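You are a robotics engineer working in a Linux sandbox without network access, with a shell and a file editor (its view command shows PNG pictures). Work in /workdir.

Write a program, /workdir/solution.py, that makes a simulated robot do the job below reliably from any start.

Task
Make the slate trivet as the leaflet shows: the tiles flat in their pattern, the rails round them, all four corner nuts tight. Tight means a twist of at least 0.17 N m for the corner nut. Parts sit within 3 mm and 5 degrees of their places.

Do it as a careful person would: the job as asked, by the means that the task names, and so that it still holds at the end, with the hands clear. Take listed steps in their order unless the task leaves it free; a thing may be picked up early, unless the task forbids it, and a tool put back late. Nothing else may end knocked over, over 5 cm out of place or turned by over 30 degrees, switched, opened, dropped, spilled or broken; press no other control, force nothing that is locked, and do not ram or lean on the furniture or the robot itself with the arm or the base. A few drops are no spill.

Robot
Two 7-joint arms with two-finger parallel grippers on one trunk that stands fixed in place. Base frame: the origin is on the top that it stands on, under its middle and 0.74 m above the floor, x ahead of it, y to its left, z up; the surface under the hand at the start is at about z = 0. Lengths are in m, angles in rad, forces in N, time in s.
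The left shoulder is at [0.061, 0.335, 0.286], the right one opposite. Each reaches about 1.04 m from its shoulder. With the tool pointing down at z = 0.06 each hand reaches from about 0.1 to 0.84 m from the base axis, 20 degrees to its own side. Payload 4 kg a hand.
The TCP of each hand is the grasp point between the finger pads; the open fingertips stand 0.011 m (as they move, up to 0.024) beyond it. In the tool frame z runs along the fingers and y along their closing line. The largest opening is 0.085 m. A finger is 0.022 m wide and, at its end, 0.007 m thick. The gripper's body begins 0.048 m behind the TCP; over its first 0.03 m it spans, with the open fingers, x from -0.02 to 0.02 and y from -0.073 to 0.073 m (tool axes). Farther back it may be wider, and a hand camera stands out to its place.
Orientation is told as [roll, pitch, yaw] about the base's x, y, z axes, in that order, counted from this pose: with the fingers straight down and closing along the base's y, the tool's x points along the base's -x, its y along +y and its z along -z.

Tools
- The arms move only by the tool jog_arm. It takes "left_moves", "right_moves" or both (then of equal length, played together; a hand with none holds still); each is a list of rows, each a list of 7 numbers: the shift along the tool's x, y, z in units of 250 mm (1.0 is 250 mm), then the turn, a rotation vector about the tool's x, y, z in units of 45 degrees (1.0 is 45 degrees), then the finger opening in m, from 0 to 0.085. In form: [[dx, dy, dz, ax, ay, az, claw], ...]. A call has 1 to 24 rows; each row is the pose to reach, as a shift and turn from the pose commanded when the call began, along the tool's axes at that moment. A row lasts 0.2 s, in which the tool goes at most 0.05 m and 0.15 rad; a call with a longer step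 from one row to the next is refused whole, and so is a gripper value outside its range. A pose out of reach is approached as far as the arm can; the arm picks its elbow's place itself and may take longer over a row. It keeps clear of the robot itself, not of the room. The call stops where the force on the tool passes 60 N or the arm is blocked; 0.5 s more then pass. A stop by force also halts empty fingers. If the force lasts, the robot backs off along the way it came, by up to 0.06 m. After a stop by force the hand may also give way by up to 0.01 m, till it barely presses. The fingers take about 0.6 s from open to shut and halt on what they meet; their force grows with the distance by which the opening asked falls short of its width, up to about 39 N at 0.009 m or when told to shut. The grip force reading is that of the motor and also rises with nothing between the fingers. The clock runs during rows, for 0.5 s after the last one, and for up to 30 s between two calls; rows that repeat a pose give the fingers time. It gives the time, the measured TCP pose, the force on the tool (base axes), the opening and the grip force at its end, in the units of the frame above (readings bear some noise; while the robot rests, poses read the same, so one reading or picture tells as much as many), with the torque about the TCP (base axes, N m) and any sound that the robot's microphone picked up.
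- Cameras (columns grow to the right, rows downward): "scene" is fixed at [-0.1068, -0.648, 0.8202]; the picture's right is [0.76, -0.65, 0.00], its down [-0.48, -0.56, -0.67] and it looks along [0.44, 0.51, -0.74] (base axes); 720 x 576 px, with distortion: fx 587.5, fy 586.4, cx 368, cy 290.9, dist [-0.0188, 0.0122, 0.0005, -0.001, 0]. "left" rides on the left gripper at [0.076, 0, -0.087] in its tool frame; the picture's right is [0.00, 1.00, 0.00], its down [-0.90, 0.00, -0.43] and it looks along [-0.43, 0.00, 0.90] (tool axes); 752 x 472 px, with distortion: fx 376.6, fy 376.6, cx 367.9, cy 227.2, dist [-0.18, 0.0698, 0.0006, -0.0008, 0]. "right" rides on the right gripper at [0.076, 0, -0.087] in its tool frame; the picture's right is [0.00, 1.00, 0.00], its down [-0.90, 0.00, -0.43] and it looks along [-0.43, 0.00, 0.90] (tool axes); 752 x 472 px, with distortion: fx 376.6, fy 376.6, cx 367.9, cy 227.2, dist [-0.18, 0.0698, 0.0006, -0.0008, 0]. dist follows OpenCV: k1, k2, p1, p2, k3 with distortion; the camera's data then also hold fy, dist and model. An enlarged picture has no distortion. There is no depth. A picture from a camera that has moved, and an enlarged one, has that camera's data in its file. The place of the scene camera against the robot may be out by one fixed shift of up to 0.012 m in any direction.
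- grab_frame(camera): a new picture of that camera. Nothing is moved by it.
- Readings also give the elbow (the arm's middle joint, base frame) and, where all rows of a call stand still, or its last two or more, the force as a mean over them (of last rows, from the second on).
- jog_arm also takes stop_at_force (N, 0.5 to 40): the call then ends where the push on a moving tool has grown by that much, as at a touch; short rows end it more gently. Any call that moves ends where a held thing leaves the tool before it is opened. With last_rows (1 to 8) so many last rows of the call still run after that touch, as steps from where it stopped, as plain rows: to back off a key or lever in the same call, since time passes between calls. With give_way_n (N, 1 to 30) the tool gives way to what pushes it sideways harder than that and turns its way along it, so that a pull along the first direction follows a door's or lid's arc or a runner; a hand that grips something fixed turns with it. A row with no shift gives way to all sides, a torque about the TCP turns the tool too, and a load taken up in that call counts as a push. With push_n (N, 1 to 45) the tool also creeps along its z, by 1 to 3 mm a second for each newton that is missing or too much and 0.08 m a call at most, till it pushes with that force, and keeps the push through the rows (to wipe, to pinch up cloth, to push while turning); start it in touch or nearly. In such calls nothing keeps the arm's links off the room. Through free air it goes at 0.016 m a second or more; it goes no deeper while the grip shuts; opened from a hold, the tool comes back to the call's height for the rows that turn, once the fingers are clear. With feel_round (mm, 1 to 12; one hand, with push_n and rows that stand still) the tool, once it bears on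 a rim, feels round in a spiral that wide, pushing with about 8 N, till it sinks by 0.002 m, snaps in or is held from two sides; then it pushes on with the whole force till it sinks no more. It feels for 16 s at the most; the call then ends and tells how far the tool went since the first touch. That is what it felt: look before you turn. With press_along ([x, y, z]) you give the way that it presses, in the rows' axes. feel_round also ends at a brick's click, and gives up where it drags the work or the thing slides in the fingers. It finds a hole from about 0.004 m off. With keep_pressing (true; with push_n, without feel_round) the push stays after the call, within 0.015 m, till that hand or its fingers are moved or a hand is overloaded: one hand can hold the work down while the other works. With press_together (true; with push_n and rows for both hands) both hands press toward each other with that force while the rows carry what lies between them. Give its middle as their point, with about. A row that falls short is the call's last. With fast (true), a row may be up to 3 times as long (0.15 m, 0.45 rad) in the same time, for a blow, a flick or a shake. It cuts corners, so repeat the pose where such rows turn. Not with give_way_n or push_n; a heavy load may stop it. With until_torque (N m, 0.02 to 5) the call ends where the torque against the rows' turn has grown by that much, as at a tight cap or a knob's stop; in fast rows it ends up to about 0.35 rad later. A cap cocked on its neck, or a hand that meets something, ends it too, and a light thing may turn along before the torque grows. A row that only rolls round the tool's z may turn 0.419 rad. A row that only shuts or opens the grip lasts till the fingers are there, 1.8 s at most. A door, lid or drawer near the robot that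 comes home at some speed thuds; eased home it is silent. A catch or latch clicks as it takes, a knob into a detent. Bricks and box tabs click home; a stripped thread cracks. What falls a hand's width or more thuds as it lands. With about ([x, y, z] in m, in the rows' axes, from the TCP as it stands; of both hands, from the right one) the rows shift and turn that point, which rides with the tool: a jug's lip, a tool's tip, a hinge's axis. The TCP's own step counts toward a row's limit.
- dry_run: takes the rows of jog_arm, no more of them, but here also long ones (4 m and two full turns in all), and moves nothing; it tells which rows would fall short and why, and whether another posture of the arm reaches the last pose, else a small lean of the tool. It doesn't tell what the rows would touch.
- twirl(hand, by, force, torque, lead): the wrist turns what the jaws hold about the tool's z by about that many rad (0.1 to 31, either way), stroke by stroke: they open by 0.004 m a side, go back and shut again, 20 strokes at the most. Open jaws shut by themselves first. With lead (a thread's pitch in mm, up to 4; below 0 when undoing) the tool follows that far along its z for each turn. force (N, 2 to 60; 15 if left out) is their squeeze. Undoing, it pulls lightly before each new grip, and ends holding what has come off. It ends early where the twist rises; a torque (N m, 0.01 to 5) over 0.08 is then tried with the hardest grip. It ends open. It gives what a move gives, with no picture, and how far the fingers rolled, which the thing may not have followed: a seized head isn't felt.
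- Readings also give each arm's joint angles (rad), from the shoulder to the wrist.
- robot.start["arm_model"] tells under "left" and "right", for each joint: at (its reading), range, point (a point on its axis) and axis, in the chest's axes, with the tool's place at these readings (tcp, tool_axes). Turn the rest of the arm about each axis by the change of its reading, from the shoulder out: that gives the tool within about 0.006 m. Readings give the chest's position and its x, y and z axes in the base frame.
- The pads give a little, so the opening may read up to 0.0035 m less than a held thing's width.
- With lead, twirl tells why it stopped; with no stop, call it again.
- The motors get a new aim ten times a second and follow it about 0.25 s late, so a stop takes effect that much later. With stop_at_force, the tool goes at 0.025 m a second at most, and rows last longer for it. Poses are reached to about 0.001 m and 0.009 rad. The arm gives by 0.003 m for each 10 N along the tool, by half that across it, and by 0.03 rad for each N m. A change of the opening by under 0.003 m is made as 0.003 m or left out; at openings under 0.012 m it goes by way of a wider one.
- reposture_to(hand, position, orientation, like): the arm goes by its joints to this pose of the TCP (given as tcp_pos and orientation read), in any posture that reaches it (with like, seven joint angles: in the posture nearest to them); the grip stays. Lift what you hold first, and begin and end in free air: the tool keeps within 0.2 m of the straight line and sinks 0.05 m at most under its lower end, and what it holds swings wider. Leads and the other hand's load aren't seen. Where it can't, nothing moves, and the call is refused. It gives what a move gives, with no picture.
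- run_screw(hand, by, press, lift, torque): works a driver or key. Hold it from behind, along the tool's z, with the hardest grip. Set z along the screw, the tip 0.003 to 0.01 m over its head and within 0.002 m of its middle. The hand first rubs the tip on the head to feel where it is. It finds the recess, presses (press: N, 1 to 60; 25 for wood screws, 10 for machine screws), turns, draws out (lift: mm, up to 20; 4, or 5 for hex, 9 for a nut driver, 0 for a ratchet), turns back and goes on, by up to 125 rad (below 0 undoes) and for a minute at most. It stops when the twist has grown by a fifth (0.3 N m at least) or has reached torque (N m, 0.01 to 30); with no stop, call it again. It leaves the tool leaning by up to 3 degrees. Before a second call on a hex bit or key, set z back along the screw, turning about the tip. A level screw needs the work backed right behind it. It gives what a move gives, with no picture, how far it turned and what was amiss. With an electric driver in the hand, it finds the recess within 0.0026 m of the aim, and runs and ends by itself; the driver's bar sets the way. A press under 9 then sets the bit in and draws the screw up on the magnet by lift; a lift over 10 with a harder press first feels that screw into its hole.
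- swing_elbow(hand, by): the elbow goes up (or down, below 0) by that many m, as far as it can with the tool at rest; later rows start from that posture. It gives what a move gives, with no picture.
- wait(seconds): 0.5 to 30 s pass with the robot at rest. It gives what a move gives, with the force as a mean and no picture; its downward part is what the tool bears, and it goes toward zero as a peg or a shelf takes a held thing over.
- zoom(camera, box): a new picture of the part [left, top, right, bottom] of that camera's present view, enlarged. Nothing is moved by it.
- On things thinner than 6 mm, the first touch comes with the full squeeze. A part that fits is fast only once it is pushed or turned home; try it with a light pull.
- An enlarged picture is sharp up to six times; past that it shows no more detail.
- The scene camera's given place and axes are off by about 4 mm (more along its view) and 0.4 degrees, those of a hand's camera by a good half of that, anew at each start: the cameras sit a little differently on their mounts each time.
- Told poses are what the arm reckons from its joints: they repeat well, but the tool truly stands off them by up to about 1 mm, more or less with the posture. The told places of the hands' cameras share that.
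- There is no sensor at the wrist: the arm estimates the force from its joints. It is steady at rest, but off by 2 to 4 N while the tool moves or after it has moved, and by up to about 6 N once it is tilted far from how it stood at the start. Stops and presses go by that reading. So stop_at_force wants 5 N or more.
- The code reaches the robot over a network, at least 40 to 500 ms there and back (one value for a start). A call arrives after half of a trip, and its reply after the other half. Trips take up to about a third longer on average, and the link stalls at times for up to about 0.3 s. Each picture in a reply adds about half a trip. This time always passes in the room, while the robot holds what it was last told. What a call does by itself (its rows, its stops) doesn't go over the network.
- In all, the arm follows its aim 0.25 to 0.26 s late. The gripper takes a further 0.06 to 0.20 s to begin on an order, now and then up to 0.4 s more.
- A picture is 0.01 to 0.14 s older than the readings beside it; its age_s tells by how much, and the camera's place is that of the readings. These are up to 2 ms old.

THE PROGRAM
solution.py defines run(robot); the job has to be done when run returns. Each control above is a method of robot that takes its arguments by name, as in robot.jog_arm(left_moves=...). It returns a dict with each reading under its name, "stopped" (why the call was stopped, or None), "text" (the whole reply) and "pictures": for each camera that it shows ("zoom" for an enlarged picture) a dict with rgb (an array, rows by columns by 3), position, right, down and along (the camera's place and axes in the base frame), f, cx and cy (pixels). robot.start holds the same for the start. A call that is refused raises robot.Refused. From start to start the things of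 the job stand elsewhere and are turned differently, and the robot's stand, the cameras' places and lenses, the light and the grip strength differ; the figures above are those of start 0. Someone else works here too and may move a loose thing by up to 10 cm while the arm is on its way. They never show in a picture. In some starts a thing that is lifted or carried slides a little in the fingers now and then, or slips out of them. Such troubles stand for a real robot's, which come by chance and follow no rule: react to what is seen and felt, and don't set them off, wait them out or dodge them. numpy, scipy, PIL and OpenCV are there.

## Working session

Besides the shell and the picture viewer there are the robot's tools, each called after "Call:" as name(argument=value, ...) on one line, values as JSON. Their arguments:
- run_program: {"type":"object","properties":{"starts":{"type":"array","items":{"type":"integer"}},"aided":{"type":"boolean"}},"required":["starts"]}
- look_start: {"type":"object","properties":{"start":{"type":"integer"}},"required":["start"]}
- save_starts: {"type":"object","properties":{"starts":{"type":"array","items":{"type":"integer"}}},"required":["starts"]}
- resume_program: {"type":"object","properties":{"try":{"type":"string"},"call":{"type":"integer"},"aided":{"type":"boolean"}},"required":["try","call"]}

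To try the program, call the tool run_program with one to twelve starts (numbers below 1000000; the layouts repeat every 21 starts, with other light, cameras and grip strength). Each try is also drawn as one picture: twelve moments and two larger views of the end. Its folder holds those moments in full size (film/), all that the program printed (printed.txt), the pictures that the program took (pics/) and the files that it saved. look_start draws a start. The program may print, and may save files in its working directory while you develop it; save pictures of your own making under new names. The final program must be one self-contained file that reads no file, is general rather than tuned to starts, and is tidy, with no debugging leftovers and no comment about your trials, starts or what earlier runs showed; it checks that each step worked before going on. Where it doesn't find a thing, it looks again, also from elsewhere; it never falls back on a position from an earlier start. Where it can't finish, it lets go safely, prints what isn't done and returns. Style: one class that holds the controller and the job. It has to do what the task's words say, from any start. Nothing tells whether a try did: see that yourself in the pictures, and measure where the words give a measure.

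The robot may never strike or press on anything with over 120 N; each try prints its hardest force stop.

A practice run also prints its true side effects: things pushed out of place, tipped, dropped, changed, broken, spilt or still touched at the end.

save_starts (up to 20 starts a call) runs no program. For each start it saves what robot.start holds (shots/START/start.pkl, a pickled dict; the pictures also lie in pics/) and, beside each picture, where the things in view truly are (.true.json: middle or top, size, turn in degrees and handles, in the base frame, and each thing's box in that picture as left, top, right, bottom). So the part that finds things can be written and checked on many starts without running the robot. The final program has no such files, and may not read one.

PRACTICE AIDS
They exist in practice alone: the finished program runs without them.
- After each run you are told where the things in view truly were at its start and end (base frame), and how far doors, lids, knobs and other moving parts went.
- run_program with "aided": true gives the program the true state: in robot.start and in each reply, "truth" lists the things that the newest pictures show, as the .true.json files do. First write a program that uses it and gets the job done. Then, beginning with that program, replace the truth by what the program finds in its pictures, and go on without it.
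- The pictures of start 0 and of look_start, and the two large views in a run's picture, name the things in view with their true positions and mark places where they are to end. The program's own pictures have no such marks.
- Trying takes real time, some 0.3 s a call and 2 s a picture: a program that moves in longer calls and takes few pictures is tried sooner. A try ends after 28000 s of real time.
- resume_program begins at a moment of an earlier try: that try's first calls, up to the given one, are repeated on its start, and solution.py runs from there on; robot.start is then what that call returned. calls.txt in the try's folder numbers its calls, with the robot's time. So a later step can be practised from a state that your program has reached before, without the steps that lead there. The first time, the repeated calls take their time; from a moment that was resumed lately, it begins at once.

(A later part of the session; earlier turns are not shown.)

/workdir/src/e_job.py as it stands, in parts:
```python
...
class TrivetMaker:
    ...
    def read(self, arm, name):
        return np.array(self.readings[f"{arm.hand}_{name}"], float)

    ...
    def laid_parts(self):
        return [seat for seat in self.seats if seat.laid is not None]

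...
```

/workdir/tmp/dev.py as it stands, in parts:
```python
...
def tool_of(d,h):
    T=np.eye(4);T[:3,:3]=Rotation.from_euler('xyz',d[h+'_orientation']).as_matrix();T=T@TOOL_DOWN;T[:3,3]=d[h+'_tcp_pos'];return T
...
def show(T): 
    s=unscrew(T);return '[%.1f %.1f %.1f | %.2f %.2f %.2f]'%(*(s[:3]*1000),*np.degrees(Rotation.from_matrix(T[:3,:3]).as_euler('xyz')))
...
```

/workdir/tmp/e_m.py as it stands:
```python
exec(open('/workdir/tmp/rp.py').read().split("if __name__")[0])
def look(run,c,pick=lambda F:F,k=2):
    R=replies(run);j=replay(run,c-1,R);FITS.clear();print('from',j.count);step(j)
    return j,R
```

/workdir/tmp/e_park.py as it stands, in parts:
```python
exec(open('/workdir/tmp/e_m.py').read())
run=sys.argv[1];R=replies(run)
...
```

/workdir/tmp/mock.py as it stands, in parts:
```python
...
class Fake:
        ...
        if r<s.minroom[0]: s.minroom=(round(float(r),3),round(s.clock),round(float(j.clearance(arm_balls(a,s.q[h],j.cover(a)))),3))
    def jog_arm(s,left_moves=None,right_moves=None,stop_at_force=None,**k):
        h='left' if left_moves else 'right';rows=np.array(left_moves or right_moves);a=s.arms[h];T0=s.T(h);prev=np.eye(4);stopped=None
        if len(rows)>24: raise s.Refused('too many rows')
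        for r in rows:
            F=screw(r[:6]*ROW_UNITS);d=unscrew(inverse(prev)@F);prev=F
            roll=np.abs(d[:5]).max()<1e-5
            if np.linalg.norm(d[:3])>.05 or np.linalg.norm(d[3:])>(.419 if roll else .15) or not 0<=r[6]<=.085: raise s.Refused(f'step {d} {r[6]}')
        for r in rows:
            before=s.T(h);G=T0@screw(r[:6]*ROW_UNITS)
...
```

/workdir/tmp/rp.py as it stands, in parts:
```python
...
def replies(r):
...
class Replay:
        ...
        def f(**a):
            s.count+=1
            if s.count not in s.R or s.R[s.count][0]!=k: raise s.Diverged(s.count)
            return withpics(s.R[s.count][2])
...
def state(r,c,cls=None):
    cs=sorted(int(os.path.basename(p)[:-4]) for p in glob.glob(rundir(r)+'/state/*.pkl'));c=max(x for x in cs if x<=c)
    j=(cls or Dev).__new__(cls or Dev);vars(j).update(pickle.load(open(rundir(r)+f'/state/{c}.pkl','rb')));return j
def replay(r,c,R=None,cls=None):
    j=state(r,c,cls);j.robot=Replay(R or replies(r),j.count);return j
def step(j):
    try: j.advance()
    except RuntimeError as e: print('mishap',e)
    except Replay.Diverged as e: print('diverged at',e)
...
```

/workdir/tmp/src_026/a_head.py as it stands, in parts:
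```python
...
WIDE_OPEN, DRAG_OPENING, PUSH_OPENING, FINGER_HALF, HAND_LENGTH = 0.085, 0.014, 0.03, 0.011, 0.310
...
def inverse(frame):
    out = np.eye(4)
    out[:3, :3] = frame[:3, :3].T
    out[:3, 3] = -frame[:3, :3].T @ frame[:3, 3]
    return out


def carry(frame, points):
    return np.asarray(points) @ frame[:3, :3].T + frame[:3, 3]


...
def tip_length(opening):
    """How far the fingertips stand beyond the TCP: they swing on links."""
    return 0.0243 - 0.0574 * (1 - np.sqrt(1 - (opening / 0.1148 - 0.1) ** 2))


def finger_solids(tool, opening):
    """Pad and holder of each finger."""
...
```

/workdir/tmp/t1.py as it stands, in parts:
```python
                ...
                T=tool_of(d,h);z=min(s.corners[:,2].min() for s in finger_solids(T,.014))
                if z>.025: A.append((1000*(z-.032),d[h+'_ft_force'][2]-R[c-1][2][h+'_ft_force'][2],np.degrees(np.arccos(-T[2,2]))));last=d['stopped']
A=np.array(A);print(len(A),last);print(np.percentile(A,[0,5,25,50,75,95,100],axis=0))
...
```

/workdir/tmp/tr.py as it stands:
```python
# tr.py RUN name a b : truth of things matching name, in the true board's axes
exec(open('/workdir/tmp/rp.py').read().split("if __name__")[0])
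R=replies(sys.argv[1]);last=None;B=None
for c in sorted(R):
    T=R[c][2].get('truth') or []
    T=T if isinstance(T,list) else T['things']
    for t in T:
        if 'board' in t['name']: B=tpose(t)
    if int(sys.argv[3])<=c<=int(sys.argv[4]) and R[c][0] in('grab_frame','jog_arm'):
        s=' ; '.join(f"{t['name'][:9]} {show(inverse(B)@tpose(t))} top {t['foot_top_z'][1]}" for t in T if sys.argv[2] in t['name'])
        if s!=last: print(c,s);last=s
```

```bash
cd /workdir && python tmp/rp.py 26_41 321 500 | cut -c1-150 | grep -v wait | head -190
```

```text
321 474.4 jog_ l 16  [130.3 -65.3 93.7 | -0.29 -0.23 99.01] op 0.0711 gf 0 F [-0.4 -0.2  1.2] Tz -0.02  
322 474.4 grab l 0  [130.3 -65.3 93.7 | -0.29 -0.23 99.01] op 0.0711 gf 0 F [-0.4 -0.2  1.2] Tz -0.02  ['362_left.png']
323 475.9 jog_ l 2  [131.0 -65.0 46.0 | -0.23 -0.29 99.01] op 0.0571 gf 0 F [-0.9  0.4  0.7] Tz 0.12  
324 477.7 jog_ l 5 {'stop_at_force': 8} [131.3 -64.8 23.9 | -0.29 -0.23 99.01] op 0.0571 gf 0 F [-0.3  0.7  1. ] Tz 0.01  
325 479.0 jog_ l 1  [131.3 -64.9 24.1 | -0.29 -0.23 99.01] op 0.0409 gf 23 F [-0.2  1.   0.9] Tz 0.05  
326 482.4 jog_ r 13  [499.2 -488.6 275.0 | 0.00 0.00 -106.23] op 0.0300 gf 0 F [-0.3  0.1  0. ] Tz 0.26  
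327 487.7 jog_ l 19  [390.3 -12.1 88.4 | 0.23 0.29 -139.40] op 0.0409 gf 23 F [-0.4  0.2 -1. ] Tz 0.04  
328 487.7 grab l 0  [390.3 -12.1 88.4 | 0.23 0.29 -139.40] op 0.0409 gf 23 F [-0.4  0.2 -1. ] Tz 0.04  ['369_left.png']
329 488.9 jog_ l 1  [391.2 -11.9 65.4 | 0.11 -0.69 -138.88] op 0.0409 gf 23 F [-0.7  0.4 -0.1] Tz -0.02  
330 488.9 grab l 0  [391.2 -11.9 65.4 | 0.11 -0.69 -138.88] op 0.0409 gf 23 F [-0.7  0.4 -0.1] Tz -0.02  ['371_left.png']
331 490.1 jog_ l 2  [391.3 -12.4 65.2 | 0.00 -0.69 -139.40] op 0.0409 gf 22 F [-0.6  0.9 -0.8] Tz 0.06  
332 490.1 grab l 0  [391.3 -12.4 65.2 | 0.00 -0.69 -139.40] op 0.0409 gf 22 F [-0.6  0.9 -0.8] Tz 0.06  ['373_left.png']
333 491.4 jog_ l 2  [390.9 -12.0 64.3 | 0.00 -0.63 -139.34] op 0.0409 gf 23 F [0.3 0.9 0.5] Tz 0.03  
334 491.4 grab l 0  [390.9 -12.0 64.3 | 0.00 -0.63 -139.34] op 0.0409 gf 23 F [0.3 0.9 0.5] Tz 0.03  ['375_left.png']
335 493.6 jog_ l 5 {'stop_at_force': 8} [391.3 -12.4 49.4 | 0.00 -0.52 -139.29] op 0.0409 gf 23 F [-0.9  0.4  1.7] Tz 0.26 stopped in row 5 (left hand
336 494.5 jog_ l 1  [390.9 -11.8 64.4 | -0.00 -0.63 -139.29] op 0.0409 gf 23 F [ 0.4  0.6 -1.4] Tz 0.15  
338 496.4 jog_ l 1  [391.4 -12.4 87.6 | 0.00 -0.40 -139.17] op 0.0409 gf 23 F [-0.3 -0.2 -1. ] Tz 0.03  
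339 497.4 jog_ l 1  [390.8 -11.6 87.6 | -0.11 -0.29 -139.23] op 0.0409 gf 22 F [-0.9 -0.3 -1.3] Tz 0.07  
340 497.4 grab l 0  [390.8 -11.6 87.6 | -0.11 -0.29 -139.23] op 0.0409 gf 22 F [-0.9 -0.3 -1.3] Tz 0.07  ['381_left.png']
342 502.4 jog_ l 9  [255.2 -265.2 90.0 | 0.00 0.23 -135.39] op 0.0409 gf 23 F [-0.9  1.2 -1.2] Tz 0.07  
343 502.4 grab l 0  [255.2 -265.2 90.0 | 0.00 0.23 -135.39] op 0.0409 gf 23 F [-0.9  1.2 -1.2] Tz 0.07  ['384_left.png']
344 504.4 jog_ l 1  [255.5 -265.5 51.1 | 0.00 0.23 -135.39] op 0.0409 gf 23 F [-1.  0.  0.] Tz 0.12  
345 506.8 jog_ l 8 {'stop_at_force': 7} [255.1 -265.9 22.9 | 0.11 0.23 -135.39] op 0.0409 gf 22 F [ 0.2 -0.7  0.4] Tz 0.10 stopped in row 8 (left hand
346 509.1 jog_ l 1  [255.4 -264.9 21.9 | 0.00 0.23 -135.39] op 0.0479 gf 0 F [ 0.2 -0.4  0.8] Tz 0.14  
347 510.1 jog_ l 2  [255.7 -264.1 91.7 | 0.11 0.29 -135.39] op 0.0479 gf 0 F [-0.1 -0.2 -0.2] Tz 0.13  
348 510.1 grab l 0  [255.7 -264.1 91.7 | 0.11 0.29 -135.39] op 0.0479 gf 0 F [-0.1 -0.2 -0.2] Tz 0.13  ['389_left.png']
349 512.1 jog_ l 1  [254.8 -265.6 94.7 | 0.00 0.23 -135.39] op 0.0711 gf 0 F [-0.1  0.  -0.1] Tz 0.04  
350 512.1 grab l 0  [254.8 -265.6 94.7 | 0.00 0.23 -135.39] op 0.0711 gf 0 F [-0.1  0.  -0.1] Tz 0.04  ['391_left.png']
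351 513.6 jog_ l 2  [254.5 -266.1 46.7 | 0.11 0.00 -135.39] op 0.0571 gf 0 F [-0.5 -0.1  0.9] Tz 0.12  
352 515.2 jog_ l 5 {'stop_at_force': 8} [254.5 -265.9 23.9 | 0.00 0.00 -135.39] op 0.0571 gf 0 F [-0.1  0.2  0.7] Tz 0.12  
353 516.8 jog_ l 1  [254.4 -265.8 23.9 | 0.11 0.00 -135.39] op 0.0409 gf 23 F [-0.4  0.8  1.5] Tz 0.08  
354 519.7 jog_ l 11  [390.9 -11.5 87.8 | -0.17 -0.29 -139.29] op 0.0409 gf 23 F [-0.7 -0.5 -0.8] Tz 0.19  
355 519.7 grab l 0  [390.9 -11.5 87.8 | -0.17 -0.29 -139.29] op 0.0409 gf 23 F [-0.7 -0.5 -0.8] Tz 0.19  ['397_left.png']
356 520.9 jog_ l 1  [390.8 -12.3 63.4 | -0.23 -0.40 -139.34] op 0.0409 gf 22 F [-0.5 -0.8  0.4] Tz 0.09  
357 520.9 grab l 0  [390.8 -12.3 63.4 | -0.23 -0.40 -139.34] op 0.0409 gf 22 F [-0.5 -0.8  0.4] Tz 0.09  ['399_left.png']
358 523.1 jog_ l 5 {'stop_at_force': 8} [390.9 -12.5 48.9 | -0.11 -0.69 -139.40] op 0.0409 gf 23 F [-1.3 -0.4  2.1] Tz 0.11 stopped in row 5 (left han
359 523.9 jog_ l 1  [390.7 -12.0 63.5 | -0.29 -0.29 -139.40] op 0.0409 gf 23 F [-0.4  0.8 -0.5] Tz -0.02  
361 526.0 jog_ l 1  [390.8 -11.8 86.7 | -0.29 -0.40 -139.40] op 0.0409 gf 22 F [ 0.1 -0.1 -1.5] Tz 0.21  
362 526.9 jog_ l 1  [391.2 -11.8 87.2 | -0.29 -0.40 -139.29] op 0.0409 gf 23 F [ 0.4 -0.3 -1.6] Tz 0.13  
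363 526.9 grab l 0  [391.2 -11.8 87.2 | -0.29 -0.40 -139.29] op 0.0409 gf 23 F [ 0.4 -0.3 -1.6] Tz 0.13  ['405_left.png']
365 531.0 jog_ l 8  [250.1 -155.5 89.9 | -0.11 0.29 162.38] op 0.0409 gf 23 F [ 0.1 -0.3 -0.5] Tz 0.10  
366 531.0 grab l 0  [250.1 -155.5 89.9 | -0.11 0.29 162.38] op 0.0409 gf 23 F [ 0.1 -0.3 -0.5] Tz 0.10  ['408_left.png']
367 532.4 jog_ l 1  [249.5 -154.5 49.7 | -0.11 0.29 162.09] op 0.0409 gf 22 F [ 0.  -0.2 -1. ] Tz 0.02  
368 534.5 jog_ l 8 {'stop_at_force': 7} [250.1 -155.1 27.5 | 0.00 0.29 162.03] op 0.0409 gf 22 F [-1.  -0.2 -0.7] Tz 0.14 stopped in row 7 (left hand)
369 535.5 jog_ l 1  [250.2 -155.1 27.8 | 0.00 0.29 162.03] op 0.0479 gf 0 F [-1.2 -0.5  0.4] Tz 0.09  
370 536.7 jog_ l 2  [249.9 -155.2 98.6 | 0.00 0.29 162.03] op 0.0479 gf 0 F [-1.1 -0.9  1. ] Tz 0.01  
371 536.7 grab l 0  [249.9 -155.2 98.6 | 0.00 0.29 162.03] op 0.0479 gf 0 F [-1.1 -0.9  1. ] Tz 0.01  ['413_left.png']
372 539.6 jog_ l 9  [422.5 -130.2 138.6 | -0.11 0.00 -131.09] op 0.0851 gf 0 F [-0.7  0.1 -0.4] Tz 0.13  
373 539.6 grab l 0  [422.5 -130.2 138.6 | -0.11 0.00 -131.09] op 0.0851 gf 0 F [-0.7  0.1 -0.4] Tz 0.13  ['415_left.png']
374 543.1 jog_ l 9  [250.9 -155.0 95.0 | -0.17 0.23 162.09] op 0.0711 gf 0 F [-0.8  0.2  0. ] Tz 0.11  
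375 543.1 grab l 0  [250.9 -155.0 95.0 | -0.17 0.23 162.09] op 0.0711 gf 0 F [-0.8  0.2  0. ] Tz 0.11  ['418_left.png']
376 544.9 jog_ l 2  [250.3 -155.4 46.5 | 0.11 0.11 162.32] op 0.0571 gf 0 F [-1.3  0.5  0.4] Tz 0.11  
377 546.6 jog_ l 5 {'stop_at_force': 8} [250.5 -156.1 25.0 | 0.06 0.06 162.20] op 0.0571 gf 0 F [-0.8  0.4  1.3] Tz 0.06  
378 548.3 jog_ l 1  [250.6 -156.3 24.9 | 0.11 0.23 162.32] op 0.0409 gf 23 F [-0.9  0.5  1. ] Tz 0.15  
379 551.2 jog_ l 10  [392.0 -12.6 88.0 | -0.29 -0.11 -139.80] op 0.0409 gf 23 F [-1.1  0.1 -1.1] Tz -0.01  
380 551.2 grab l 0  [392.0 -12.6 88.0 | -0.29 -0.11 -139.80] op 0.0409 gf 23 F [-1.1  0.1 -1.1] Tz -0.01  ['423_left.png']
381 552.4 jog_ l 1  [392.4 -12.4 65.8 | 0.00 -0.52 -139.29] op 0.0409 gf 23 F [-0.4  1.  -0.1] Tz 0.02  
382 552.4 grab l 0  [392.4 -12.4 65.8 | 0.00 -0.52 -139.29] op 0.0409 gf 23 F [-0.4  1.  -0.1] Tz 0.02  ['425_left.png']
383 553.7 jog_ l 2  [392.5 -12.5 66.3 | -0.11 -0.52 -139.29] op 0.0409 gf 23 F [ 0.2  0.1 -1. ] Tz 0.23  
384 554.7 jog_ l 2  [390.9 -11.2 64.7 | -0.23 -0.46 -139.52] op 0.0409 gf 23 F [ 0.  -0.2 -0.6] Tz -0.03  
385 555.8 jog_ l 2  [391.6 -11.2 65.9 | -0.11 -0.46 -139.40] op 0.0409 gf 23 F [-0.4 -0.3 -0.1] Tz -0.01  
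386 555.8 grab l 0  [391.6 -11.2 65.9 | -0.11 -0.46 -139.40] op 0.0409 gf 23 F [-0.4 -0.3 -0.1] Tz -0.01  ['429_left.png']
387 557.7 jog_ l 5 {'stop_at_force': 8} [392.0 -11.1 45.4 | 0.00 -0.29 -139.40] op 0.0409 gf 24 F [-1.  -0.4  2.3] Tz 0.05  
388 559.2 jog_ l 1  [392.0 -11.1 45.3 | 0.00 -0.23 -139.40] op 0.0479 gf 0 F [-1.  -0.7  1.2] Tz 0.03  
389 560.5 jog_ l 2  [391.6 -11.1 115.3 | 0.11 -0.23 -139.40] op 0.0479 gf 0 F [-0.3  0.8 -0.1] Tz 0.04  
390 560.5 grab l 0  [391.6 -11.1 115.3 | 0.11 -0.23 -139.40] op 0.0479 gf 0 F [-0.3  0.8 -0.1] Tz 0.04  ['433_left.png']
391 564.3 jog_ l 14  [367.9 15.7 65.0 | -0.11 -0.29 130.81] op 0.0300 gf 0 F [-1.1  0.   0.2] Tz 0.15  
392 565.8 jog_ l 4 {'stop_at_force': 8} [368.0 15.5 46.7 | -0.11 -0.29 130.81] op 0.0300 gf 0 F [-1.2  0.4  1.5] Tz 0.20  
393 567.4 jog_ l 5  [383.7 -1.1 47.3 | 0.29 -0.57 130.41] op 0.0300 gf 0 F [-0.8  1.1 -0.2] Tz 0.02  
394 568.7 jog_ l 3  [380.6 2.4 103.0 | 0.29 -0.23 130.29] op 0.0300 gf 0 F [-0.3 -0.4 -0.1] Tz -0.05  
395 568.7 grab l 0  [380.6 2.4 103.0 | 0.29 -0.23 130.29] op 0.0300 gf 0 F [-0.3 -0.4 -0.1] Tz -0.05  ['438_left.png']
396 572.7 jog_ l 11  [121.0 54.3 99.4 | -0.11 -28.42 -154.53] op 0.0140 gf 0 F [ 0.3 -1.3 -0.8] Tz 0.07  
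397 572.7 grab l 0  [121.0 54.3 99.4 | -0.11 -28.42 -154.53] op 0.0140 gf 0 F [ 0.3 -1.3 -0.8] Tz 0.07  ['441_left.png']
398 577.0 jog_ l 7  [301.1 194.7 204.5 | 0.11 -0.29 -136.42] op 0.0140 gf 0 F [-1.7 -0.6  0.1] Tz -0.02  
399 582.5 jog_ r 23  [84.6 38.8 46.3 | 0.29 -17.59 -139.80] op 0.0140 gf 0 F [ 0.5  0.  -0.8] Tz 0.08  
400 584.0 jog_ r 4 {'stop_at_force': 6} [85.4 38.6 29.1 | 0.23 -17.59 -139.69] op 0.0140 gf 0 F [-0.1 -1.  -0.4] Tz 0.12  
401 585.0 jog_ r 2  [85.3 38.6 69.1 | 0.23 -17.48 -139.80] op 0.0140 gf 0 F [ 0.8  0.  -0.2] Tz -0.02  
402 585.0 grab r 0  [85.3 38.6 69.1 | 0.23 -17.48 -139.80] op 0.0140 gf 0 F [ 0.8  0.  -0.2] Tz -0.02  ['446_right.png']
404 587.5 jog_ r 1  [85.4 38.8 89.0 | 0.17 -17.53 -139.69] op 0.0140 gf 0 F [-0.5 -0.4 -1. ] Tz -0.09  
405 588.7 jog_ r 2  [85.1 39.3 140.2 | 0.17 -17.53 -139.80] op 0.0140 gf 0 F [ 0.7 -0.5 -0.7] Tz -0.11  
406 590.8 repo r 0  [150.5 -32.1 160.7 | 0.00 0.23 -128.40] op 0.0140 gf 0 F [ 0.6 -1.2 -1.7] Tz 0.01  
407 594.4 jog_ r 13  [137.8 -18.9 93.8 | 0.23 0.17 135.68] op 0.0703 gf 0 F [ 0.6  0.  -0.1] Tz 0.10  
408 594.4 grab r 0  [137.8 -18.9 93.8 | 0.23 0.17 135.68] op 0.0703 gf 0 F [ 0.6  0.  -0.1] Tz 0.10  ['452_right.png']
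409 595.9 jog_ r 2  [137.1 -19.1 46.2 | 0.34 0.17 135.91] op 0.0563 gf 0 F [-0.7  0.9 -2. ] Tz 0.01  
410 597.6 jog_ r 5 {'stop_at_force': 8} [136.9 -19.0 24.1 | 0.34 0.17 135.91] op 0.0563 gf 0 F [-0.3  1.  -0.6] Tz -0.03  
411 599.4 jog_ r 1  [136.9 -19.0 23.9 | 0.11 0.11 135.79] op 0.0409 gf 22 F [-0.1  0.9 -0.2] Tz -0.05  
412 603.2 jog_ r 14  [480.7 -222.8 86.0 | 0.11 0.23 -139.63] op 0.0409 gf 23 F [ 0.2  0.2 -0.5] Tz 0.17  
413 603.2 grab r 0  [480.7 -222.8 86.0 | 0.11 0.23 -139.63] op 0.0409 gf 23 F [ 0.2  0.2 -0.5] Tz 0.17  ['458_right.png']
414 604.5 jog_ r 1  [478.0 -223.3 63.3 | 0.00 0.23 -139.63] op 0.0409 gf 23 F [-0.6 -1.4 -2.1] Tz 0.12  
415 604.5 grab r 0  [478.0 -223.3 63.3 | 0.00 0.23 -139.63] op 0.0409 gf 23 F [-0.6 -1.4 -2.1] Tz 0.12  ['460_right.png']
416 605.7 jog_ r 2  [479.2 -223.0 64.2 | 0.00 0.23 -139.63] op 0.0409 gf 23 F [ 0.4 -1.3 -2.6] Tz -0.01  
417 605.7 grab r 0  [479.2 -223.0 64.2 | 0.00 0.23 -139.63] op 0.0409 gf 23 F [ 0.4 -1.3 -2.6] Tz -0.01  ['462_right.png']
418 607.6 jog_ r 5 {'stop_at_force': 8} [478.8 -223.1 43.7 | 0.00 0.11 -139.63] op 0.0409 gf 23 F [ 0.  -0.5 -0.9] Tz -0.04  
419 608.7 jog_ r 1  [478.9 -223.1 43.7 | 0.00 0.11 -139.63] op 0.0479 gf 0 F [ 0.1 -0.6 -0.7] Tz -0.04  
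420 609.7 jog_ r 2  [478.6 -223.1 113.7 | -0.17 0.11 -139.63] op 0.0479 gf 0 F [-0.2 -0.2 -1.8] Tz 0.02  
421 609.7 grab r 0  [478.6 -223.1 113.7 | -0.17 0.11 -139.63] op 0.0479 gf 0 F [-0.2 -0.2 -1.8] Tz 0.02  ['466_right.png']
422 613.6 jog_ r 14  [502.4 -250.5 64.7 | -0.11 -0.23 130.41] op 0.0300 gf 0 F [ 0.3 -0.6 -2. ] Tz 0.05  
423 615.0 jog_ r 4 {'stop_at_force': 8} [501.9 -249.9 46.7 | -0.11 -0.23 130.52] op 0.0300 gf 0 F [-0.8  0.4 -0.6] Tz 0.20  
424 616.7 jog_ r 5  [487.2 -231.8 47.0 | -0.17 -0.11 130.58] op 0.0300 gf 0 F [-0.1  0.4  0. ] Tz 0.07  
425 617.6 jog_ r 1  [486.0 -233.1 46.9 | -0.17 -0.23 130.52] op 0.0300 gf 0 F [-0.4  0.4 -0.6] Tz 0.12  
426 618.4 jog_ r 1  [487.1 -232.0 47.0 | -0.06 -0.23 130.52] op 0.0300 gf 0 F [ 0.  -0.2 -0.6] Tz 0.18  
427 620.0 jog_ r 4  [443.4 -182.4 102.9 | -0.06 -0.11 130.58] op 0.0300 gf 0 F [ 0.3  0.  -0.6] Tz 0.02  
428 620.0 grab r 0  [443.4 -182.4 102.9 | -0.06 -0.11 130.58] op 0.0300 gf 0 F [ 0.3  0.  -0.6] Tz 0.02  ['473_right.png']
429 622.9 jog_ r 9  [416.1 -122.6 139.9 | 0.11 0.06 -163.92] op 0.0851 gf 0 F [-0.6  0.4 -1.5] Tz 0.09  
430 622.9 grab r 0  [416.1 -122.6 139.9 | 0.11 0.06 -163.92] op 0.0851 gf 0 F [-0.6  0.4 -1.5] Tz 0.09  ['475_right.png']
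431 626.4 jog_ l 9  [69.4 36.4 365.4 | -0.11 0.29 164.61] op 0.0140 gf 0 F [-1.5 -0.5  0.8] Tz 0.15  
432 628.1 jog_ r 5  [307.4 25.2 101.9 | 0.11 0.00 -138.48] op 0.0563 gf 0 F [-0.1  0.6 -0.4] Tz 0.12  
433 628.1 grab r 0  [307.4 25.2 101.9 | 0.11 0.00 -138.48] op 0.0563 gf 0 F [-0.1  0.6 -0.4] Tz 0.12  ['478_right.png']
434 629.7 jog_ r 2  [307.1 24.5 54.4 | -0.11 0.00 -138.71] op 0.0423 gf 0 F [-0.2  1.  -0.5] Tz 0.20  
435 631.4 jog_ r 5 {'stop_at_force': 8} [307.0 24.4 32.0 | -0.11 0.00 -138.71] op 0.0423 gf 0 F [-0.6  1.6 -0.4] Tz 0.10  
436 632.5 jog_ r 1  [307.1 24.6 32.3 | -0.23 0.11 -138.71] op 0.0260 gf 23 F [-0.5  1.6 -0.2] Tz 0.10  
437 634.1 jog_ r 4  [361.6 -15.0 95.8 | -0.11 0.29 -139.63] op 0.0260 gf 23 F [-2.2 -0.6 -2.4] Tz 0.15  
438 634.1 grab r 0  [361.6 -15.0 95.8 | -0.11 0.29 -139.63] op 0.0260 gf 23 F [-2.2 -0.6 -2.4] Tz 0.15  ['483_right.png']
439 635.6 jog_ r 1  [362.7 -14.8 86.5 | -0.40 -0.11 -139.74] op 0.0260 gf 22 F [-1.5 -0.8 -2.1] Tz 0.00  
440 635.6 grab r 0  [362.7 -14.8 86.5 | -0.40 -0.11 -139.74] op 0.0260 gf 22 F [-1.5 -0.8 -2.1] Tz 0.00  ['486_right.png']
441 637.7 jog_ r 6 {'stop_at_force': 8} [362.5 -14.0 58.7 | -0.40 0.11 -139.57] op 0.0260 gf 23 F [-2.5 -0.1  2. ] Tz 0.11  
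442 638.7 jog_ r 1  [362.5 -14.0 57.6 | -0.40 0.11 -139.57] op 0.0333 gf 0 F [-2.2  1.  -0.6] Tz 0.23  
443 639.7 jog_ r 2  [362.6 -14.5 128.3 | -0.40 0.11 -139.69] op 0.0333 gf 0 F [-2.4 -0.5 -1.5] Tz 0.02  
444 639.7 grab r 0  [362.6 -14.5 128.3 | -0.40 0.11 -139.69] op 0.0333 gf 0 F [-2.4 -0.5 -1.5] Tz 0.02  ['490_right.png']
445 641.6 jog_ r 3  [353.9 -21.5 69.8 | 0.11 -0.29 -139.80] op 0.0140 gf 0 F [ 0.1  0.8 -1.2] Tz 0.17  
446 643.0 jog_ r 5 {'stop_at_force': 12} [354.6 -21.6 65.4 | 0.11 -0.29 -139.80] op 0.0140 gf 0 F [-0.2 -0.3 -0.2] Tz 0.13 stopped in row 4 (right han
447 645.5 jog_ r 9  [353.2 -19.9 75.0 | 0.11 -0.17 -139.80] op 0.0140 gf 0 F [ 0.2 -0.1 -2.4] Tz -0.05  
448 646.7 jog_ r 3  [354.3 -21.7 70.2 | 0.11 -0.17 -139.80] op 0.0140 gf 0 F [ 1.3 -0.5 -0.2] Tz 0.10  
449 648.2 jog_ r 5 {'stop_at_force': 12} [354.2 -21.8 65.2 | 0.11 -0.11 -139.80] op 0.0140 gf 0 F [ 0.5 -2.1  0.3] Tz 0.04 stopped in row 4 (right han
450 650.6 jog_ r 9  [352.5 -19.2 74.6 | 0.11 -0.11 -139.80] op 0.0140 gf 0 F [ 0.2 -0.2 -0.7] Tz 0.18  
451 651.9 jog_ r 3  [355.8 -21.8 71.0 | 0.11 -0.11 -139.80] op 0.0140 gf 0 F [ 0.1  0.5 -0.5] Tz 0.21  
452 653.4 jog_ r 5 {'stop_at_force': 12} [354.9 -21.9 65.1 | 0.11 -0.11 -139.80] op 0.0140 gf 0 F [-0.9  1.1  1.3] Tz 0.16 stopped in row 4 (right han
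453 655.8 jog_ r 9  [354.1 -20.1 75.0 | 0.00 0.11 -139.80] op 0.0140 gf 0 F [-0.3  0.5 -0.4] Tz -0.06  
454 657.1 jog_ r 3  [354.6 -22.0 70.6 | 0.00 0.00 -139.80] op 0.0140 gf 0 F [-1.1 -0.4  0. ] Tz 0.11  
455 658.9 jog_ r 5 {'stop_at_force': 12} [354.5 -22.2 59.8 | 0.00 0.00 -139.80] op 0.0140 gf 0 F [-1.4  0.6  1. ] Tz 0.21 stopped in row 5 (right hand
456 660.2 jog_ r 3  [327.4 -44.5 100.7 | 0.00 0.29 -139.80] op 0.0140 gf 0 F [-0.9 -0.1 -1.1] Tz 0.00  
457 660.2 grab r 0  [327.4 -44.5 100.7 | 0.00 0.29 -139.80] op 0.0140 gf 0 F [-0.9 -0.1 -1.1] Tz 0.00  ['503_right.png']
458 662.3 jog_ r 1  [325.1 -45.6 99.2 | 0.00 0.11 -139.80] op 0.0140 gf 0 F [-0.8 -0.5 -0.4] Tz 0.05  
459 662.3 grab r 0  [325.1 -45.6 99.2 | 0.00 0.11 -139.80] op 0.0140 gf 0 F [-0.8 -0.5 -0.4] Tz 0.05  ['505_right.png']
461 666.2 repo l 0  [81.9 30.6 374.2 | -0.11 0.00 143.98] op 0.0140 gf 0 F [-0.9  0.5 -0.3] Tz -0.06  
462 667.4 jog_ r 2  [353.9 -21.0 69.4 | 0.00 0.00 -139.80] op 0.0140 gf 0 F [ 0.3  1.3 -0.7] Tz 0.09  
463 669.0 jog_ r 5 {'stop_at_force': 12} [353.5 -21.2 60.0 | 0.00 0.00 -139.80] op 0.0140 gf 0 F [-1.2  0.4  0.8] Tz 0.21 stopped in row 5 (right hand
464 670.1 jog_ r 2  [327.0 -43.3 99.6 | 0.00 0.34 -139.80] op 0.0140 gf 0 F [-0.8  0.3 -0.3] Tz -0.04  
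465 670.1 grab r 0  [327.0 -43.3 99.6 | 0.00 0.34 -139.80] op 0.0140 gf 0 F [-0.8  0.3 -0.3] Tz -0.04  ['512_right.png']
466 672.4 jog_ r 4  [420.8 -130.3 139.8 | 0.00 0.11 -139.34] op 0.0848 gf 0 F [-2.2  1.2 -1.4] Tz 0.06  
467 672.4 grab r 0  [420.8 -130.3 139.8 | 0.00 0.11 -139.34] op 0.0848 gf 0 F [-2.2  1.2 -1.4] Tz 0.06  ['514_right.png']
468 675.3 jog_ r 6  [553.3 -266.7 101.0 | -0.11 0.00 -139.34] op 0.0560 gf 0 F [-1.3 -0.1 -1.5] Tz 0.11  
469 675.3 grab r 0  [553.3 -266.7 101.0 | -0.11 0.00 -139.34] op 0.0560 gf 0 F [-1.3 -0.1 -1.5] Tz 0.11  ['516_right.png']
470 677.4 jog_ r 2  [554.2 -265.6 53.1 | 0.00 0.00 -139.34] op 0.0420 gf 0 F [-0.3 -0.1 -0.2] Tz 0.05  
471 679.0 jog_ r 5 {'stop_at_force': 8} [554.1 -265.8 30.6 | -0.11 0.00 -139.34] op 0.0420 gf 0 F [-0.1  0.2 -1.7] Tz 0.18  
472 680.6 jog_ r 1  [554.1 -265.7 30.9 | 0.00 0.11 -139.34] op 0.0260 gf 23 F [ 0.1  0.1 -1.9] Tz 0.17  
473 682.0 jog_ r 4  [524.2 -205.5 94.7 | 0.06 0.00 -139.34] op 0.0260 gf 23 F [-0.2 -0.7 -2. ] Tz -0.05  
474 682.0 grab r 0  [524.2 -205.5 94.7 | 0.06 0.00 -139.34] op 0.0260 gf 23 F [-0.2 -0.7 -2. ] Tz -0.05  ['521_right.png']
475 683.5 jog_ r 1  [524.0 -203.6 84.2 | -0.29 -0.29 -139.29] op 0.0260 gf 23 F [0.7 0.2 0.2] Tz 0.10  
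476 683.5 grab r 0  [524.0 -203.6 84.2 | -0.29 -0.29 -139.29] op 0.0260 gf 23 F [0.7 0.2 0.2] Tz 0.10  ['523_right.png']
477 684.8 jog_ r 2  [523.9 -203.4 84.2 | -0.40 -0.17 -139.29] op 0.0260 gf 22 F [-0.1 -0.1 -0.1] Tz 0.11  
478 684.8 grab r 0  [523.9 -203.4 84.2 | -0.40 -0.17 -139.29] op 0.0260 gf 22 F [-0.1 -0.1 -0.1] Tz 0.11  ['525_right.png']
479 686.1 jog_ r 2  [523.9 -203.9 84.6 | -0.29 -0.11 -139.63] op 0.0260 gf 23 F [-0.4  0.   0.3] Tz 0.06  
480 686.1 grab r 0  [523.9 -203.9 84.6 | -0.29 -0.11 -139.63] op 0.0260 gf 23 F [-0.4  0.   0.3] Tz 0.06  ['527_right.png']
481 688.4 jog_ r 6 {'stop_at_force': 8} [523.8 -204.0 62.8 | -0.17 -0.23 -139.69] op 0.0260 gf 23 F [-2.2 -0.4 -1.4] Tz 0.04 stopped in row 6 (right h
482 689.3 jog_ r 1  [523.2 -202.9 84.2 | -0.29 -0.11 -139.52] op 0.0260 gf 23 F [ 0.   0.9 -1. ] Tz 0.20  
484 691.3 jog_ r 1  [523.5 -203.6 93.9 | -0.29 -0.11 -139.63] op 0.0260 gf 23 F [-0.6  0.6 -0.8] Tz 0.01  
485 692.1 jog_ r 1  [523.4 -203.3 94.8 | -0.29 -0.11 -139.63] op 0.0260 gf 23 F [-0.9  0.7 -1. ] Tz 0.04  
486 692.1 grab r 0  [523.4 -203.3 94.8 | -0.29 -0.11 -139.63] op 0.0260 gf 23 F [-0.9  0.7 -1. ] Tz 0.04  ['533_right.png']
487 693.6 jog_ r 1  [525.2 -204.5 84.6 | 0.11 -0.40 -139.57] op 0.0260 gf 23 F [ 0.2  0.8 -0.2] Tz 0.07  
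488 693.6 grab r 0  [525.2 -204.5 84.6 | 0.11 -0.40 -139.57] op 0.0260 gf 23 F [ 0.2  0.8 -0.2] Tz 0.07  ['535_right.png']
489 695.7 jog_ r 6 {'stop_at_force': 8} [525.1 -204.2 57.8 | 0.00 -0.23 -139.57] op 0.0260 gf 23 F [-1.   0.3  4.5] Tz 0.12  
490 697.2 jog_ r 1  [525.1 -204.2 57.7 | 0.00 -0.11 -139.57] op 0.0333 gf 0 F [0.9 1.3 0.2] Tz 0.10  
491 698.4 jog_ r 2  [524.9 -204.6 125.8 | 0.00 -0.11 -139.57] op 0.0333 gf 0 F [-0.7  0.5 -0.9] Tz 0.04  
492 698.4 grab r 0  [524.9 -204.6 125.8 | 0.00 -0.11 -139.57] op 0.0333 gf 0 F [-0.7  0.5 -0.9] Tz 0.04  ['539_right.png']
493 700.2 jog_ r 3  [516.8 -212.4 70.3 | 0.00 -0.23 -139.57] op 0.0140 gf 0 F [-0.7  0.1  0.6] Tz 0.09  
494 702.0 jog_ r 5 {'stop_at_force': 12} [516.5 -212.1 60.1 | 0.00 -0.23 -139.57] op 0.0140 gf 0 F [-0.8 -0.1  0.2] Tz 0.13 stopped in row 5 (right ha
495 703.2 jog_ r 3  [489.5 -235.1 100.5 | 0.00 0.00 -139.57] op 0.0140 gf 0 F [0.9 0.  0. ] Tz 0.01  
496 703.2 grab r 0  [489.5 -235.1 100.5 | 0.00 0.00 -139.57] op 0.0140 gf 0 F [0.9 0.  0. ] Tz 0.01  ['543_right.png']
497 705.5 jog_ r 6  [469.0 -418.2 96.0 | -0.29 0.00 179.91] op 0.0540 gf 0 F [-0.9  0.3  0.3] Tz 0.07  
498 705.5 grab r 0  [469.0 -418.2 96.0 | -0.29 0.00 179.91] op 0.0540 gf 0 F [-0.9  0.3  0.3] Tz 0.07  ['546_right.png']
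499 706.8 jog_ r 2  [470.8 -417.9 47.5 | -0.11 -0.11 -179.91] op 0.0400 gf 0 F [-0.8 -1.  -0.5] Tz 0.20  
500 708.4 jog_ r 5 {'stop_at_force': 8} [471.1 -417.9 25.4 | -0.11 0.00 -179.91] op 0.0400 gf 0 F [-0.5  0.2  0.5] Tz 0.21  
```

```bash
cd /workdir && python tmp/tr.py 26_41 "" 334 336 | tr ';' '\n' | grep -E "^[0-9]|grey|black|long|beige" | cut -c1-100 | head -50; cat > tmp/e_x.py <<'E'
exec(open('/workdir/tmp/e_m.py').read())
run=sys.argv[1];R=replies(run)
class D2(Dev):
    def landing(s,seat,grip):
        t=super().landing(seat,grip);print('  landing',seat.name,show(seat.frame),None if t is None else show(t),'grip',show(grip));return t
for c in map(int,sys.argv[2:]):
    j=replay(run,c,R,D2);print('state',j.count)
    for s in j.laid_parts(): print('   laid',s.name,show(s.laid))
    step(j)
E
python tmp/e_x.py 26_41 326
```

```text
334 trivet bo [0.0 0.0 0.0 | 0.00 0.00 0.00] top 0.049 
 long rail [0.4 84.5 0.0 | 0.00 0.00 180.00] top 0.036 
 long rail [0.9 -83.0 0.0 | 0.00 0.00 0.00] top 0.036 
 beige cor [-45.8 -46.5 0.0 | 0.00 0.00 0.00] top 0.032 
 beige cor [45.6 47.9 0.0 | 0.00 0.00 180.00] top 0.032 
 beige cor [47.8 -44.2 0.0 | 0.00 0.00 90.00] top 0.032 
 beige cor [-47.4 47.8 0.0 | 0.00 0.00 -90.00] top 0.032 
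 black end [90.4 37.7 0.0 | 0.00 0.00 -179.00] top 0.032 
 grey end  [-108.0 33.1 20.0 | 0.00 0.00 0.00] top 0.053 
 grey end  [-344.2 -170.7 -20.0 | 0.00 0.00 96.00] top 0.012
335 trivet bo [0.0 0.0 0.0 | 0.00 0.00 0.00] top 0.049 
 long rail [0.4 84.5 0.0 | 0.00 0.00 180.00] top 0.036 
 long rail [0.9 -83.0 0.0 | 0.00 0.00 0.00] top 0.036 
 beige cor [-45.8 -46.5 0.0 | 0.00 0.00 0.00] top 0.032 
 beige cor [45.6 47.9 0.0 | 0.00 0.00 180.00] top 0.032 
 beige cor [47.8 -44.2 0.0 | 0.00 0.00 90.00] top 0.032 
 beige cor [-47.4 47.8 0.0 | 0.00 0.00 -90.00] top 0.032 
 black end [90.4 37.7 0.0 | 0.00 0.00 -179.00] top 0.032 
 grey end  [-108.1 34.6 0.0 | 0.00 0.00 0.00] top 0.043 
 grey end  [-344.2 -170.7 -20.0 | 0.00 0.00 96.00] top 0.012
336 trivet bo [0.0 0.0 0.0 | 0.00 0.00 0.00] top 0.049 
 long rail [0.4 84.5 0.0 | 0.00 0.00 180.00] top 0.036 
 long rail [0.9 -83.0 0.0 | 0.00 0.00 0.00] top 0.036 
 beige cor [-45.8 -46.5 0.0 | 0.00 0.00 0.00] top 0.032 
 beige cor [45.6 47.9 0.0 | 0.00 0.00 180.00] top 0.032 
 beige cor [47.8 -44.2 0.0 | 0.00 0.00 90.00] top 0.032 
 beige cor [-47.4 47.8 0.0 | 0.00 0.00 -90.00] top 0.032 
 black end [90.4 37.7 0.0 | 0.00 0.00 -179.00] top 0.032 
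 grey end  [-108.1 34.6 15.0 | 0.00 0.00 0.00] top 0.059 
 grey end  [-344.2 -170.7 -20.0 | 0.00 0.00 96.00] top 0.012
state 325
   laid long rail [-1.2 84.0 0.0 | 0.00 0.00 -0.03]
   laid long rail [-1.0 -83.0 0.0 | 0.00 0.00 179.99]
   laid orange tile [-0.2 35.0 0.0 | 0.00 0.00 45.04]
   laid orange tile [-0.3 -35.3 0.0 | 0.00 0.00 -134.71]
   laid green tile [35.3 -0.5 0.0 | 0.00 0.00 44.69]
   laid green tile [-35.8 0.4 0.0 | 0.00 0.00 -134.64]
   laid beige tile [46.6 46.3 0.0 | 0.00 0.00 -179.97]
   laid beige tile [47.1 -47.0 0.0 | 0.00 0.00 89.79]
   laid beige tile [-46.8 -47.5 0.0 | 0.00 0.00 -0.43]
   laid beige tile [-47.0 46.1 0.0 | 0.00 0.00 -90.09]
   laid black tile [89.8 35.0 0.0 | 0.00 0.00 0.16]
   laid black tile [-90.6 -35.9 0.0 | 0.00 0.00 -179.90]
  landing grey tile [90.5 -35.0 0.0 | 0.00 0.00 0.00] [107.9 -34.6 0.0 | 0.00 0.00 0.00] grip [0.0 0.7 23.9 | -180.00 0.00 -90.00]
  landing grey tile [90.5 -35.0 0.0 | 0.00 0.00 0.00] [107.9 -34.6 0.0 | 0.00 0.00 0.00] grip [0.0 1.2 24.0 | -179.99 0.15 -89.82]
mishap the grey tile stopped 5 mm above its place
```

```bash
cd /workdir && grep -h "stopped\|no room\|hemmed\|isn't felt\|met something\|did not close\|can't be seen" runs/02[3-6]_start*/printed.txt | sed 's/.*\] //' | sed 's/[0-9]\+/N/' | sort | uniq -c; ls -d runs/02[3-6]*; python tmp/tr.py 26_41 "rail" 440 458 | cut -c1-330;  python tmp/tr.py 26_41 "end" 440 458 | cut -c1-330; python tmp/tr.py 26_41 "short" 480 496 | cut -c1-330
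```

```text
      1 the fingers did not close on the black tile as they should
      2 the fingers met something on the way down to the long rail
      2 the grey tile stopped N mm above its place
     14 the short rail is hemmed in
      1 the short rail stopped N mm above its place
      1 the top of the grey tile isn't felt where it should be
      2 there is no room to set the grey tile down
runs/023_start23
runs/023_start28
runs/023_start30
runs/023_start36
runs/024_start23
runs/025_start23
runs/026_start26
runs/026_start32
runs/026_start34
runs/026_start36
runs/026_start39
runs/026_start41
440 long rail [0.4 84.5 0.0 | 0.00 0.00 180.00] top 0.036 ; short rai [-125.0 0.4 34.0 | 0.00 0.00 90.00] top 0.07 ; long rail [0.9 -83.0 0.0 | 0.00 0.00 0.00] top 0.036 ; short rai [190.9 -15.2 -20.0 | 0.00 0.00 91.00] top 0.016
441 long rail [0.4 84.5 0.0 | 0.00 0.00 180.00] top 0.036 ; short rai [-125.0 0.4 4.0 | 0.00 0.00 90.00] top 0.045 ; long rail [0.9 -83.0 0.0 | 0.00 0.00 0.00] top 0.036 ; short rai [190.9 -15.2 -20.0 | 0.00 0.00 91.00] top 0.016
442 long rail [0.4 84.5 0.0 | 0.00 0.00 180.00] top 0.036 ; short rai [-125.0 0.4 0.0 | 0.00 0.00 90.00] top 0.045 ; long rail [0.9 -83.0 0.0 | 0.00 0.00 0.00] top 0.036 ; short rai [190.9 -15.2 -20.0 | 0.00 0.00 91.00] top 0.016
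447 long rail [0.4 84.5 0.0 | 0.00 0.00 180.00] top 0.036 ; short rai [-126.4 0.3 0.0 | 0.00 0.00 90.00] top 0.045 ; long rail [0.9 -83.0 0.0 | 0.00 0.00 0.00] top 0.036 ; short rai [190.9 -15.2 -20.0 | 0.00 0.00 91.00] top 0.016
449 long rail [0.4 84.5 0.0 | 0.00 0.00 180.00] top 0.036 ; short rai [-125.7 1.1 0.0 | 0.00 0.00 90.00] top 0.045 ; long rail [0.9 -83.0 0.0 | 0.00 0.00 0.00] top 0.036 ; short rai [190.9 -15.2 -20.0 | 0.00 0.00 91.00] top 0.016
453 long rail [0.4 84.5 0.0 | 0.00 0.00 180.00] top 0.036 ; short rai [-125.7 1.1 0.0 | 0.00 0.00 90.00] top 0.036 ; long rail [0.9 -83.0 0.0 | 0.00 0.00 0.00] top 0.036 ; short rai [190.9 -15.2 -20.0 | 0.00 0.00 91.00] top 0.016
440 black end [90.4 37.7 0.0 | 0.00 0.00 -179.00] top 0.032 ; grey end  [-90.4 35.4 0.0 | 0.00 0.00 0.00] top 0.032 ; grey end  [90.3 -34.0 0.0 | 0.00 0.00 180.00] top 0.032
480 short rai [-125.7 1.1 0.0 | 0.00 0.00 90.00] top 0.036 ; short rai [124.1 1.6 33.0 | 0.00 0.00 90.00] top 0.07
481 short rai [-125.7 1.1 0.0 | 0.00 0.00 90.00] top 0.036 ; short rai [124.1 1.6 12.0 | 0.00 0.00 90.00] top 0.049
482 short rai [-125.7 1.1 0.0 | 0.00 0.00 90.00] top 0.036 ; short rai [122.7 1.5 33.0 | 0.00 0.00 90.00] top 0.07
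484 short rai [-125.7 1.1 0.0 | 0.00 0.00 90.00] top 0.036 ; short rai [123.4 0.9 43.0 | 0.00 0.00 90.00] top 0.08
485 short rai [-125.7 1.1 0.0 | 0.00 0.00 90.00] top 0.036 ; short rai [123.4 0.9 44.0 | 0.00 0.00 90.00] top 0.081
487 short rai [-125.7 1.1 0.0 | 0.00 0.00 90.00] top 0.036 ; short rai [125.5 1.8 33.0 | 0.00 0.00 90.00] top 0.071
488 short rai [-125.7 1.1 0.0 | 0.00 0.00 90.00] top 0.036 ; short rai [124.8 1.0 33.0 | 0.00 0.00 90.00] top 0.07
489 short rai [-125.7 1.1 0.0 | 0.00 0.00 90.00] top 0.036 ; short rai [125.5 1.8 5.0 | 0.00 0.00 90.00] top 0.044
490 short rai [-125.7 1.1 0.0 | 0.00 0.00 90.00] top 0.036 ; short rai [125.5 1.8 0.0 | 0.00 0.00 90.00] top 0.045
494 short rai [-125.7 1.1 0.0 | 0.00 0.00 90.00] top 0.036 ; short rai [125.5 1.8 0.0 | 0.00 0.00 90.00] top 0.036
```

```bash
cd /workdir && cat > tmp/e_feel.py <<'E'
exec(open('/workdir/tmp/e_m.py').read())
import re
for run in sys.argv[1:]:
    R=replies(run)
    for c in sorted(R):
        k,a,d=R[c]
        if a.get('stop_at_force')==12:
            h='left' if 'left_moves' in a else 'right';T=tool_of(d,h);low=np.vstack([f.corners for f in finger_solids(T,DRAG_OPENING)])[:,2].min()
            j=state(run,c-1);p=carry(inverse(j.board),carry(T,(0,0,tip_length(DRAG_OPENING))))
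            z=low-carry(j.board,(p[0],p[1],0))[2]
            print(run,c,h[0],'nominal %.1f'%(1000*low-36),'by board %.1f'%(1000*z-16),'at',np.round(p[:2]*1000),'F',np.round(d[h+'_ft_force'][2],1),'tilt %.2f'%np.arccos(-T[2,2]))
E
python tmp/e_feel.py 26_41 26_39 26_36 26_26 26_32 26_34
```

```text
26_41 49 r nominal -0.2 by board -0.4 at [-0. 82.] F -0.8 tilt 0.00
26_41 76 l nominal 0.3 by board -0.3 at [ -1. -83.] F 1.5 tilt 0.00
26_41 446 r nominal 5.0 by board 4.9 at [125.   1.] F -0.2 tilt 0.01
26_41 449 r nominal 4.9 by board 4.7 at [125.   1.] F 0.3 tilt 0.00
26_41 452 r nominal 4.8 by board 4.6 at [125.   0.] F 1.3 tilt 0.00
26_41 455 r nominal -0.5 by board -0.6 at [125.   1.] F 1.0 tilt 0.00
26_41 463 r nominal -0.3 by board 0.7 at [126.   0.] F 0.8 tilt 0.00
26_41 494 r nominal -0.2 by board -0.4 at [-126.   -0.] F 0.2 tilt 0.00
26_39 61 r nominal -1.1 by board -1.8 at [-1. 82.] F -0.9 tilt 0.00
26_39 79 r nominal -1.1 by board -0.8 at [ -0. -85.] F 0.7 tilt 0.00
26_39 414 r nominal -0.9 by board -0.2 at [127.   1.] F -0.3 tilt 0.01
26_39 450 r nominal -0.8 by board -0.9 at [-127.    0.] F 1.1 tilt 0.00
26_36 48 r nominal -0.6 by board -1.3 at [ 1. 84.] F 1.9 tilt 0.00
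26_36 73 r nominal -0.6 by board -0.8 at [  2. -83.] F -0.1 tilt 0.00
26_36 421 r nominal 4.5 by board 5.1 at [126.   1.] F 2.1 tilt 0.00
26_36 424 r nominal -0.3 by board 0.3 at [126.   0.] F 0.3 tilt 0.00
26_36 445 r nominal -0.2 by board -0.6 at [-124.   -0.] F -0.6 tilt 0.01
26_26 68 r nominal -0.6 by board -1.0 at [  0. -84.] F 0.9 tilt 0.00
26_26 91 r nominal -0.7 by board -1.1 at [ 0. 83.] F 1.7 tilt 0.01
26_26 420 r nominal -0.4 by board 1.0 at [125.   0.] F 1.7 tilt 0.00
26_26 423 r nominal -0.3 by board 1.1 at [125.  -0.] F 1.9 tilt 0.00
26_26 426 r nominal -0.5 by board 0.9 at [125.   0.] F 2.2 tilt 0.00
26_26 494 l nominal -0.2 by board 0.5 at [-125.    0.] F 2.2 tilt 0.00
26_32 61 r nominal 0.0 by board 0.1 at [-1. 83.] F -0.4 tilt 0.00
26_32 86 r nominal -0.2 by board -0.4 at [ -1. -84.] F 1.0 tilt 0.00
26_32 534 r nominal -0.0 by board 1.3 at [-126.   -0.] F 1.4 tilt 0.00
26_32 537 r nominal 0.0 by board 1.3 at [-126.   -1.] F 1.2 tilt 0.00
26_32 540 r nominal -0.0 by board 1.3 at [-126.   -1.] F 0.2 tilt 0.00
26_32 543 r nominal -0.1 by board 1.2 at [-126.   -0.] F 0.7 tilt 0.00
26_32 567 r nominal -0.1 by board 0.5 at [125.   0.] F -0.8 tilt 0.00
26_34 61 r nominal -0.1 by board -0.8 at [ 0. 82.] F 1.9 tilt 0.00
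26_34 83 r nominal -0.5 by board 0.3 at [  1. -84.] F 0.6 tilt 0.00
```

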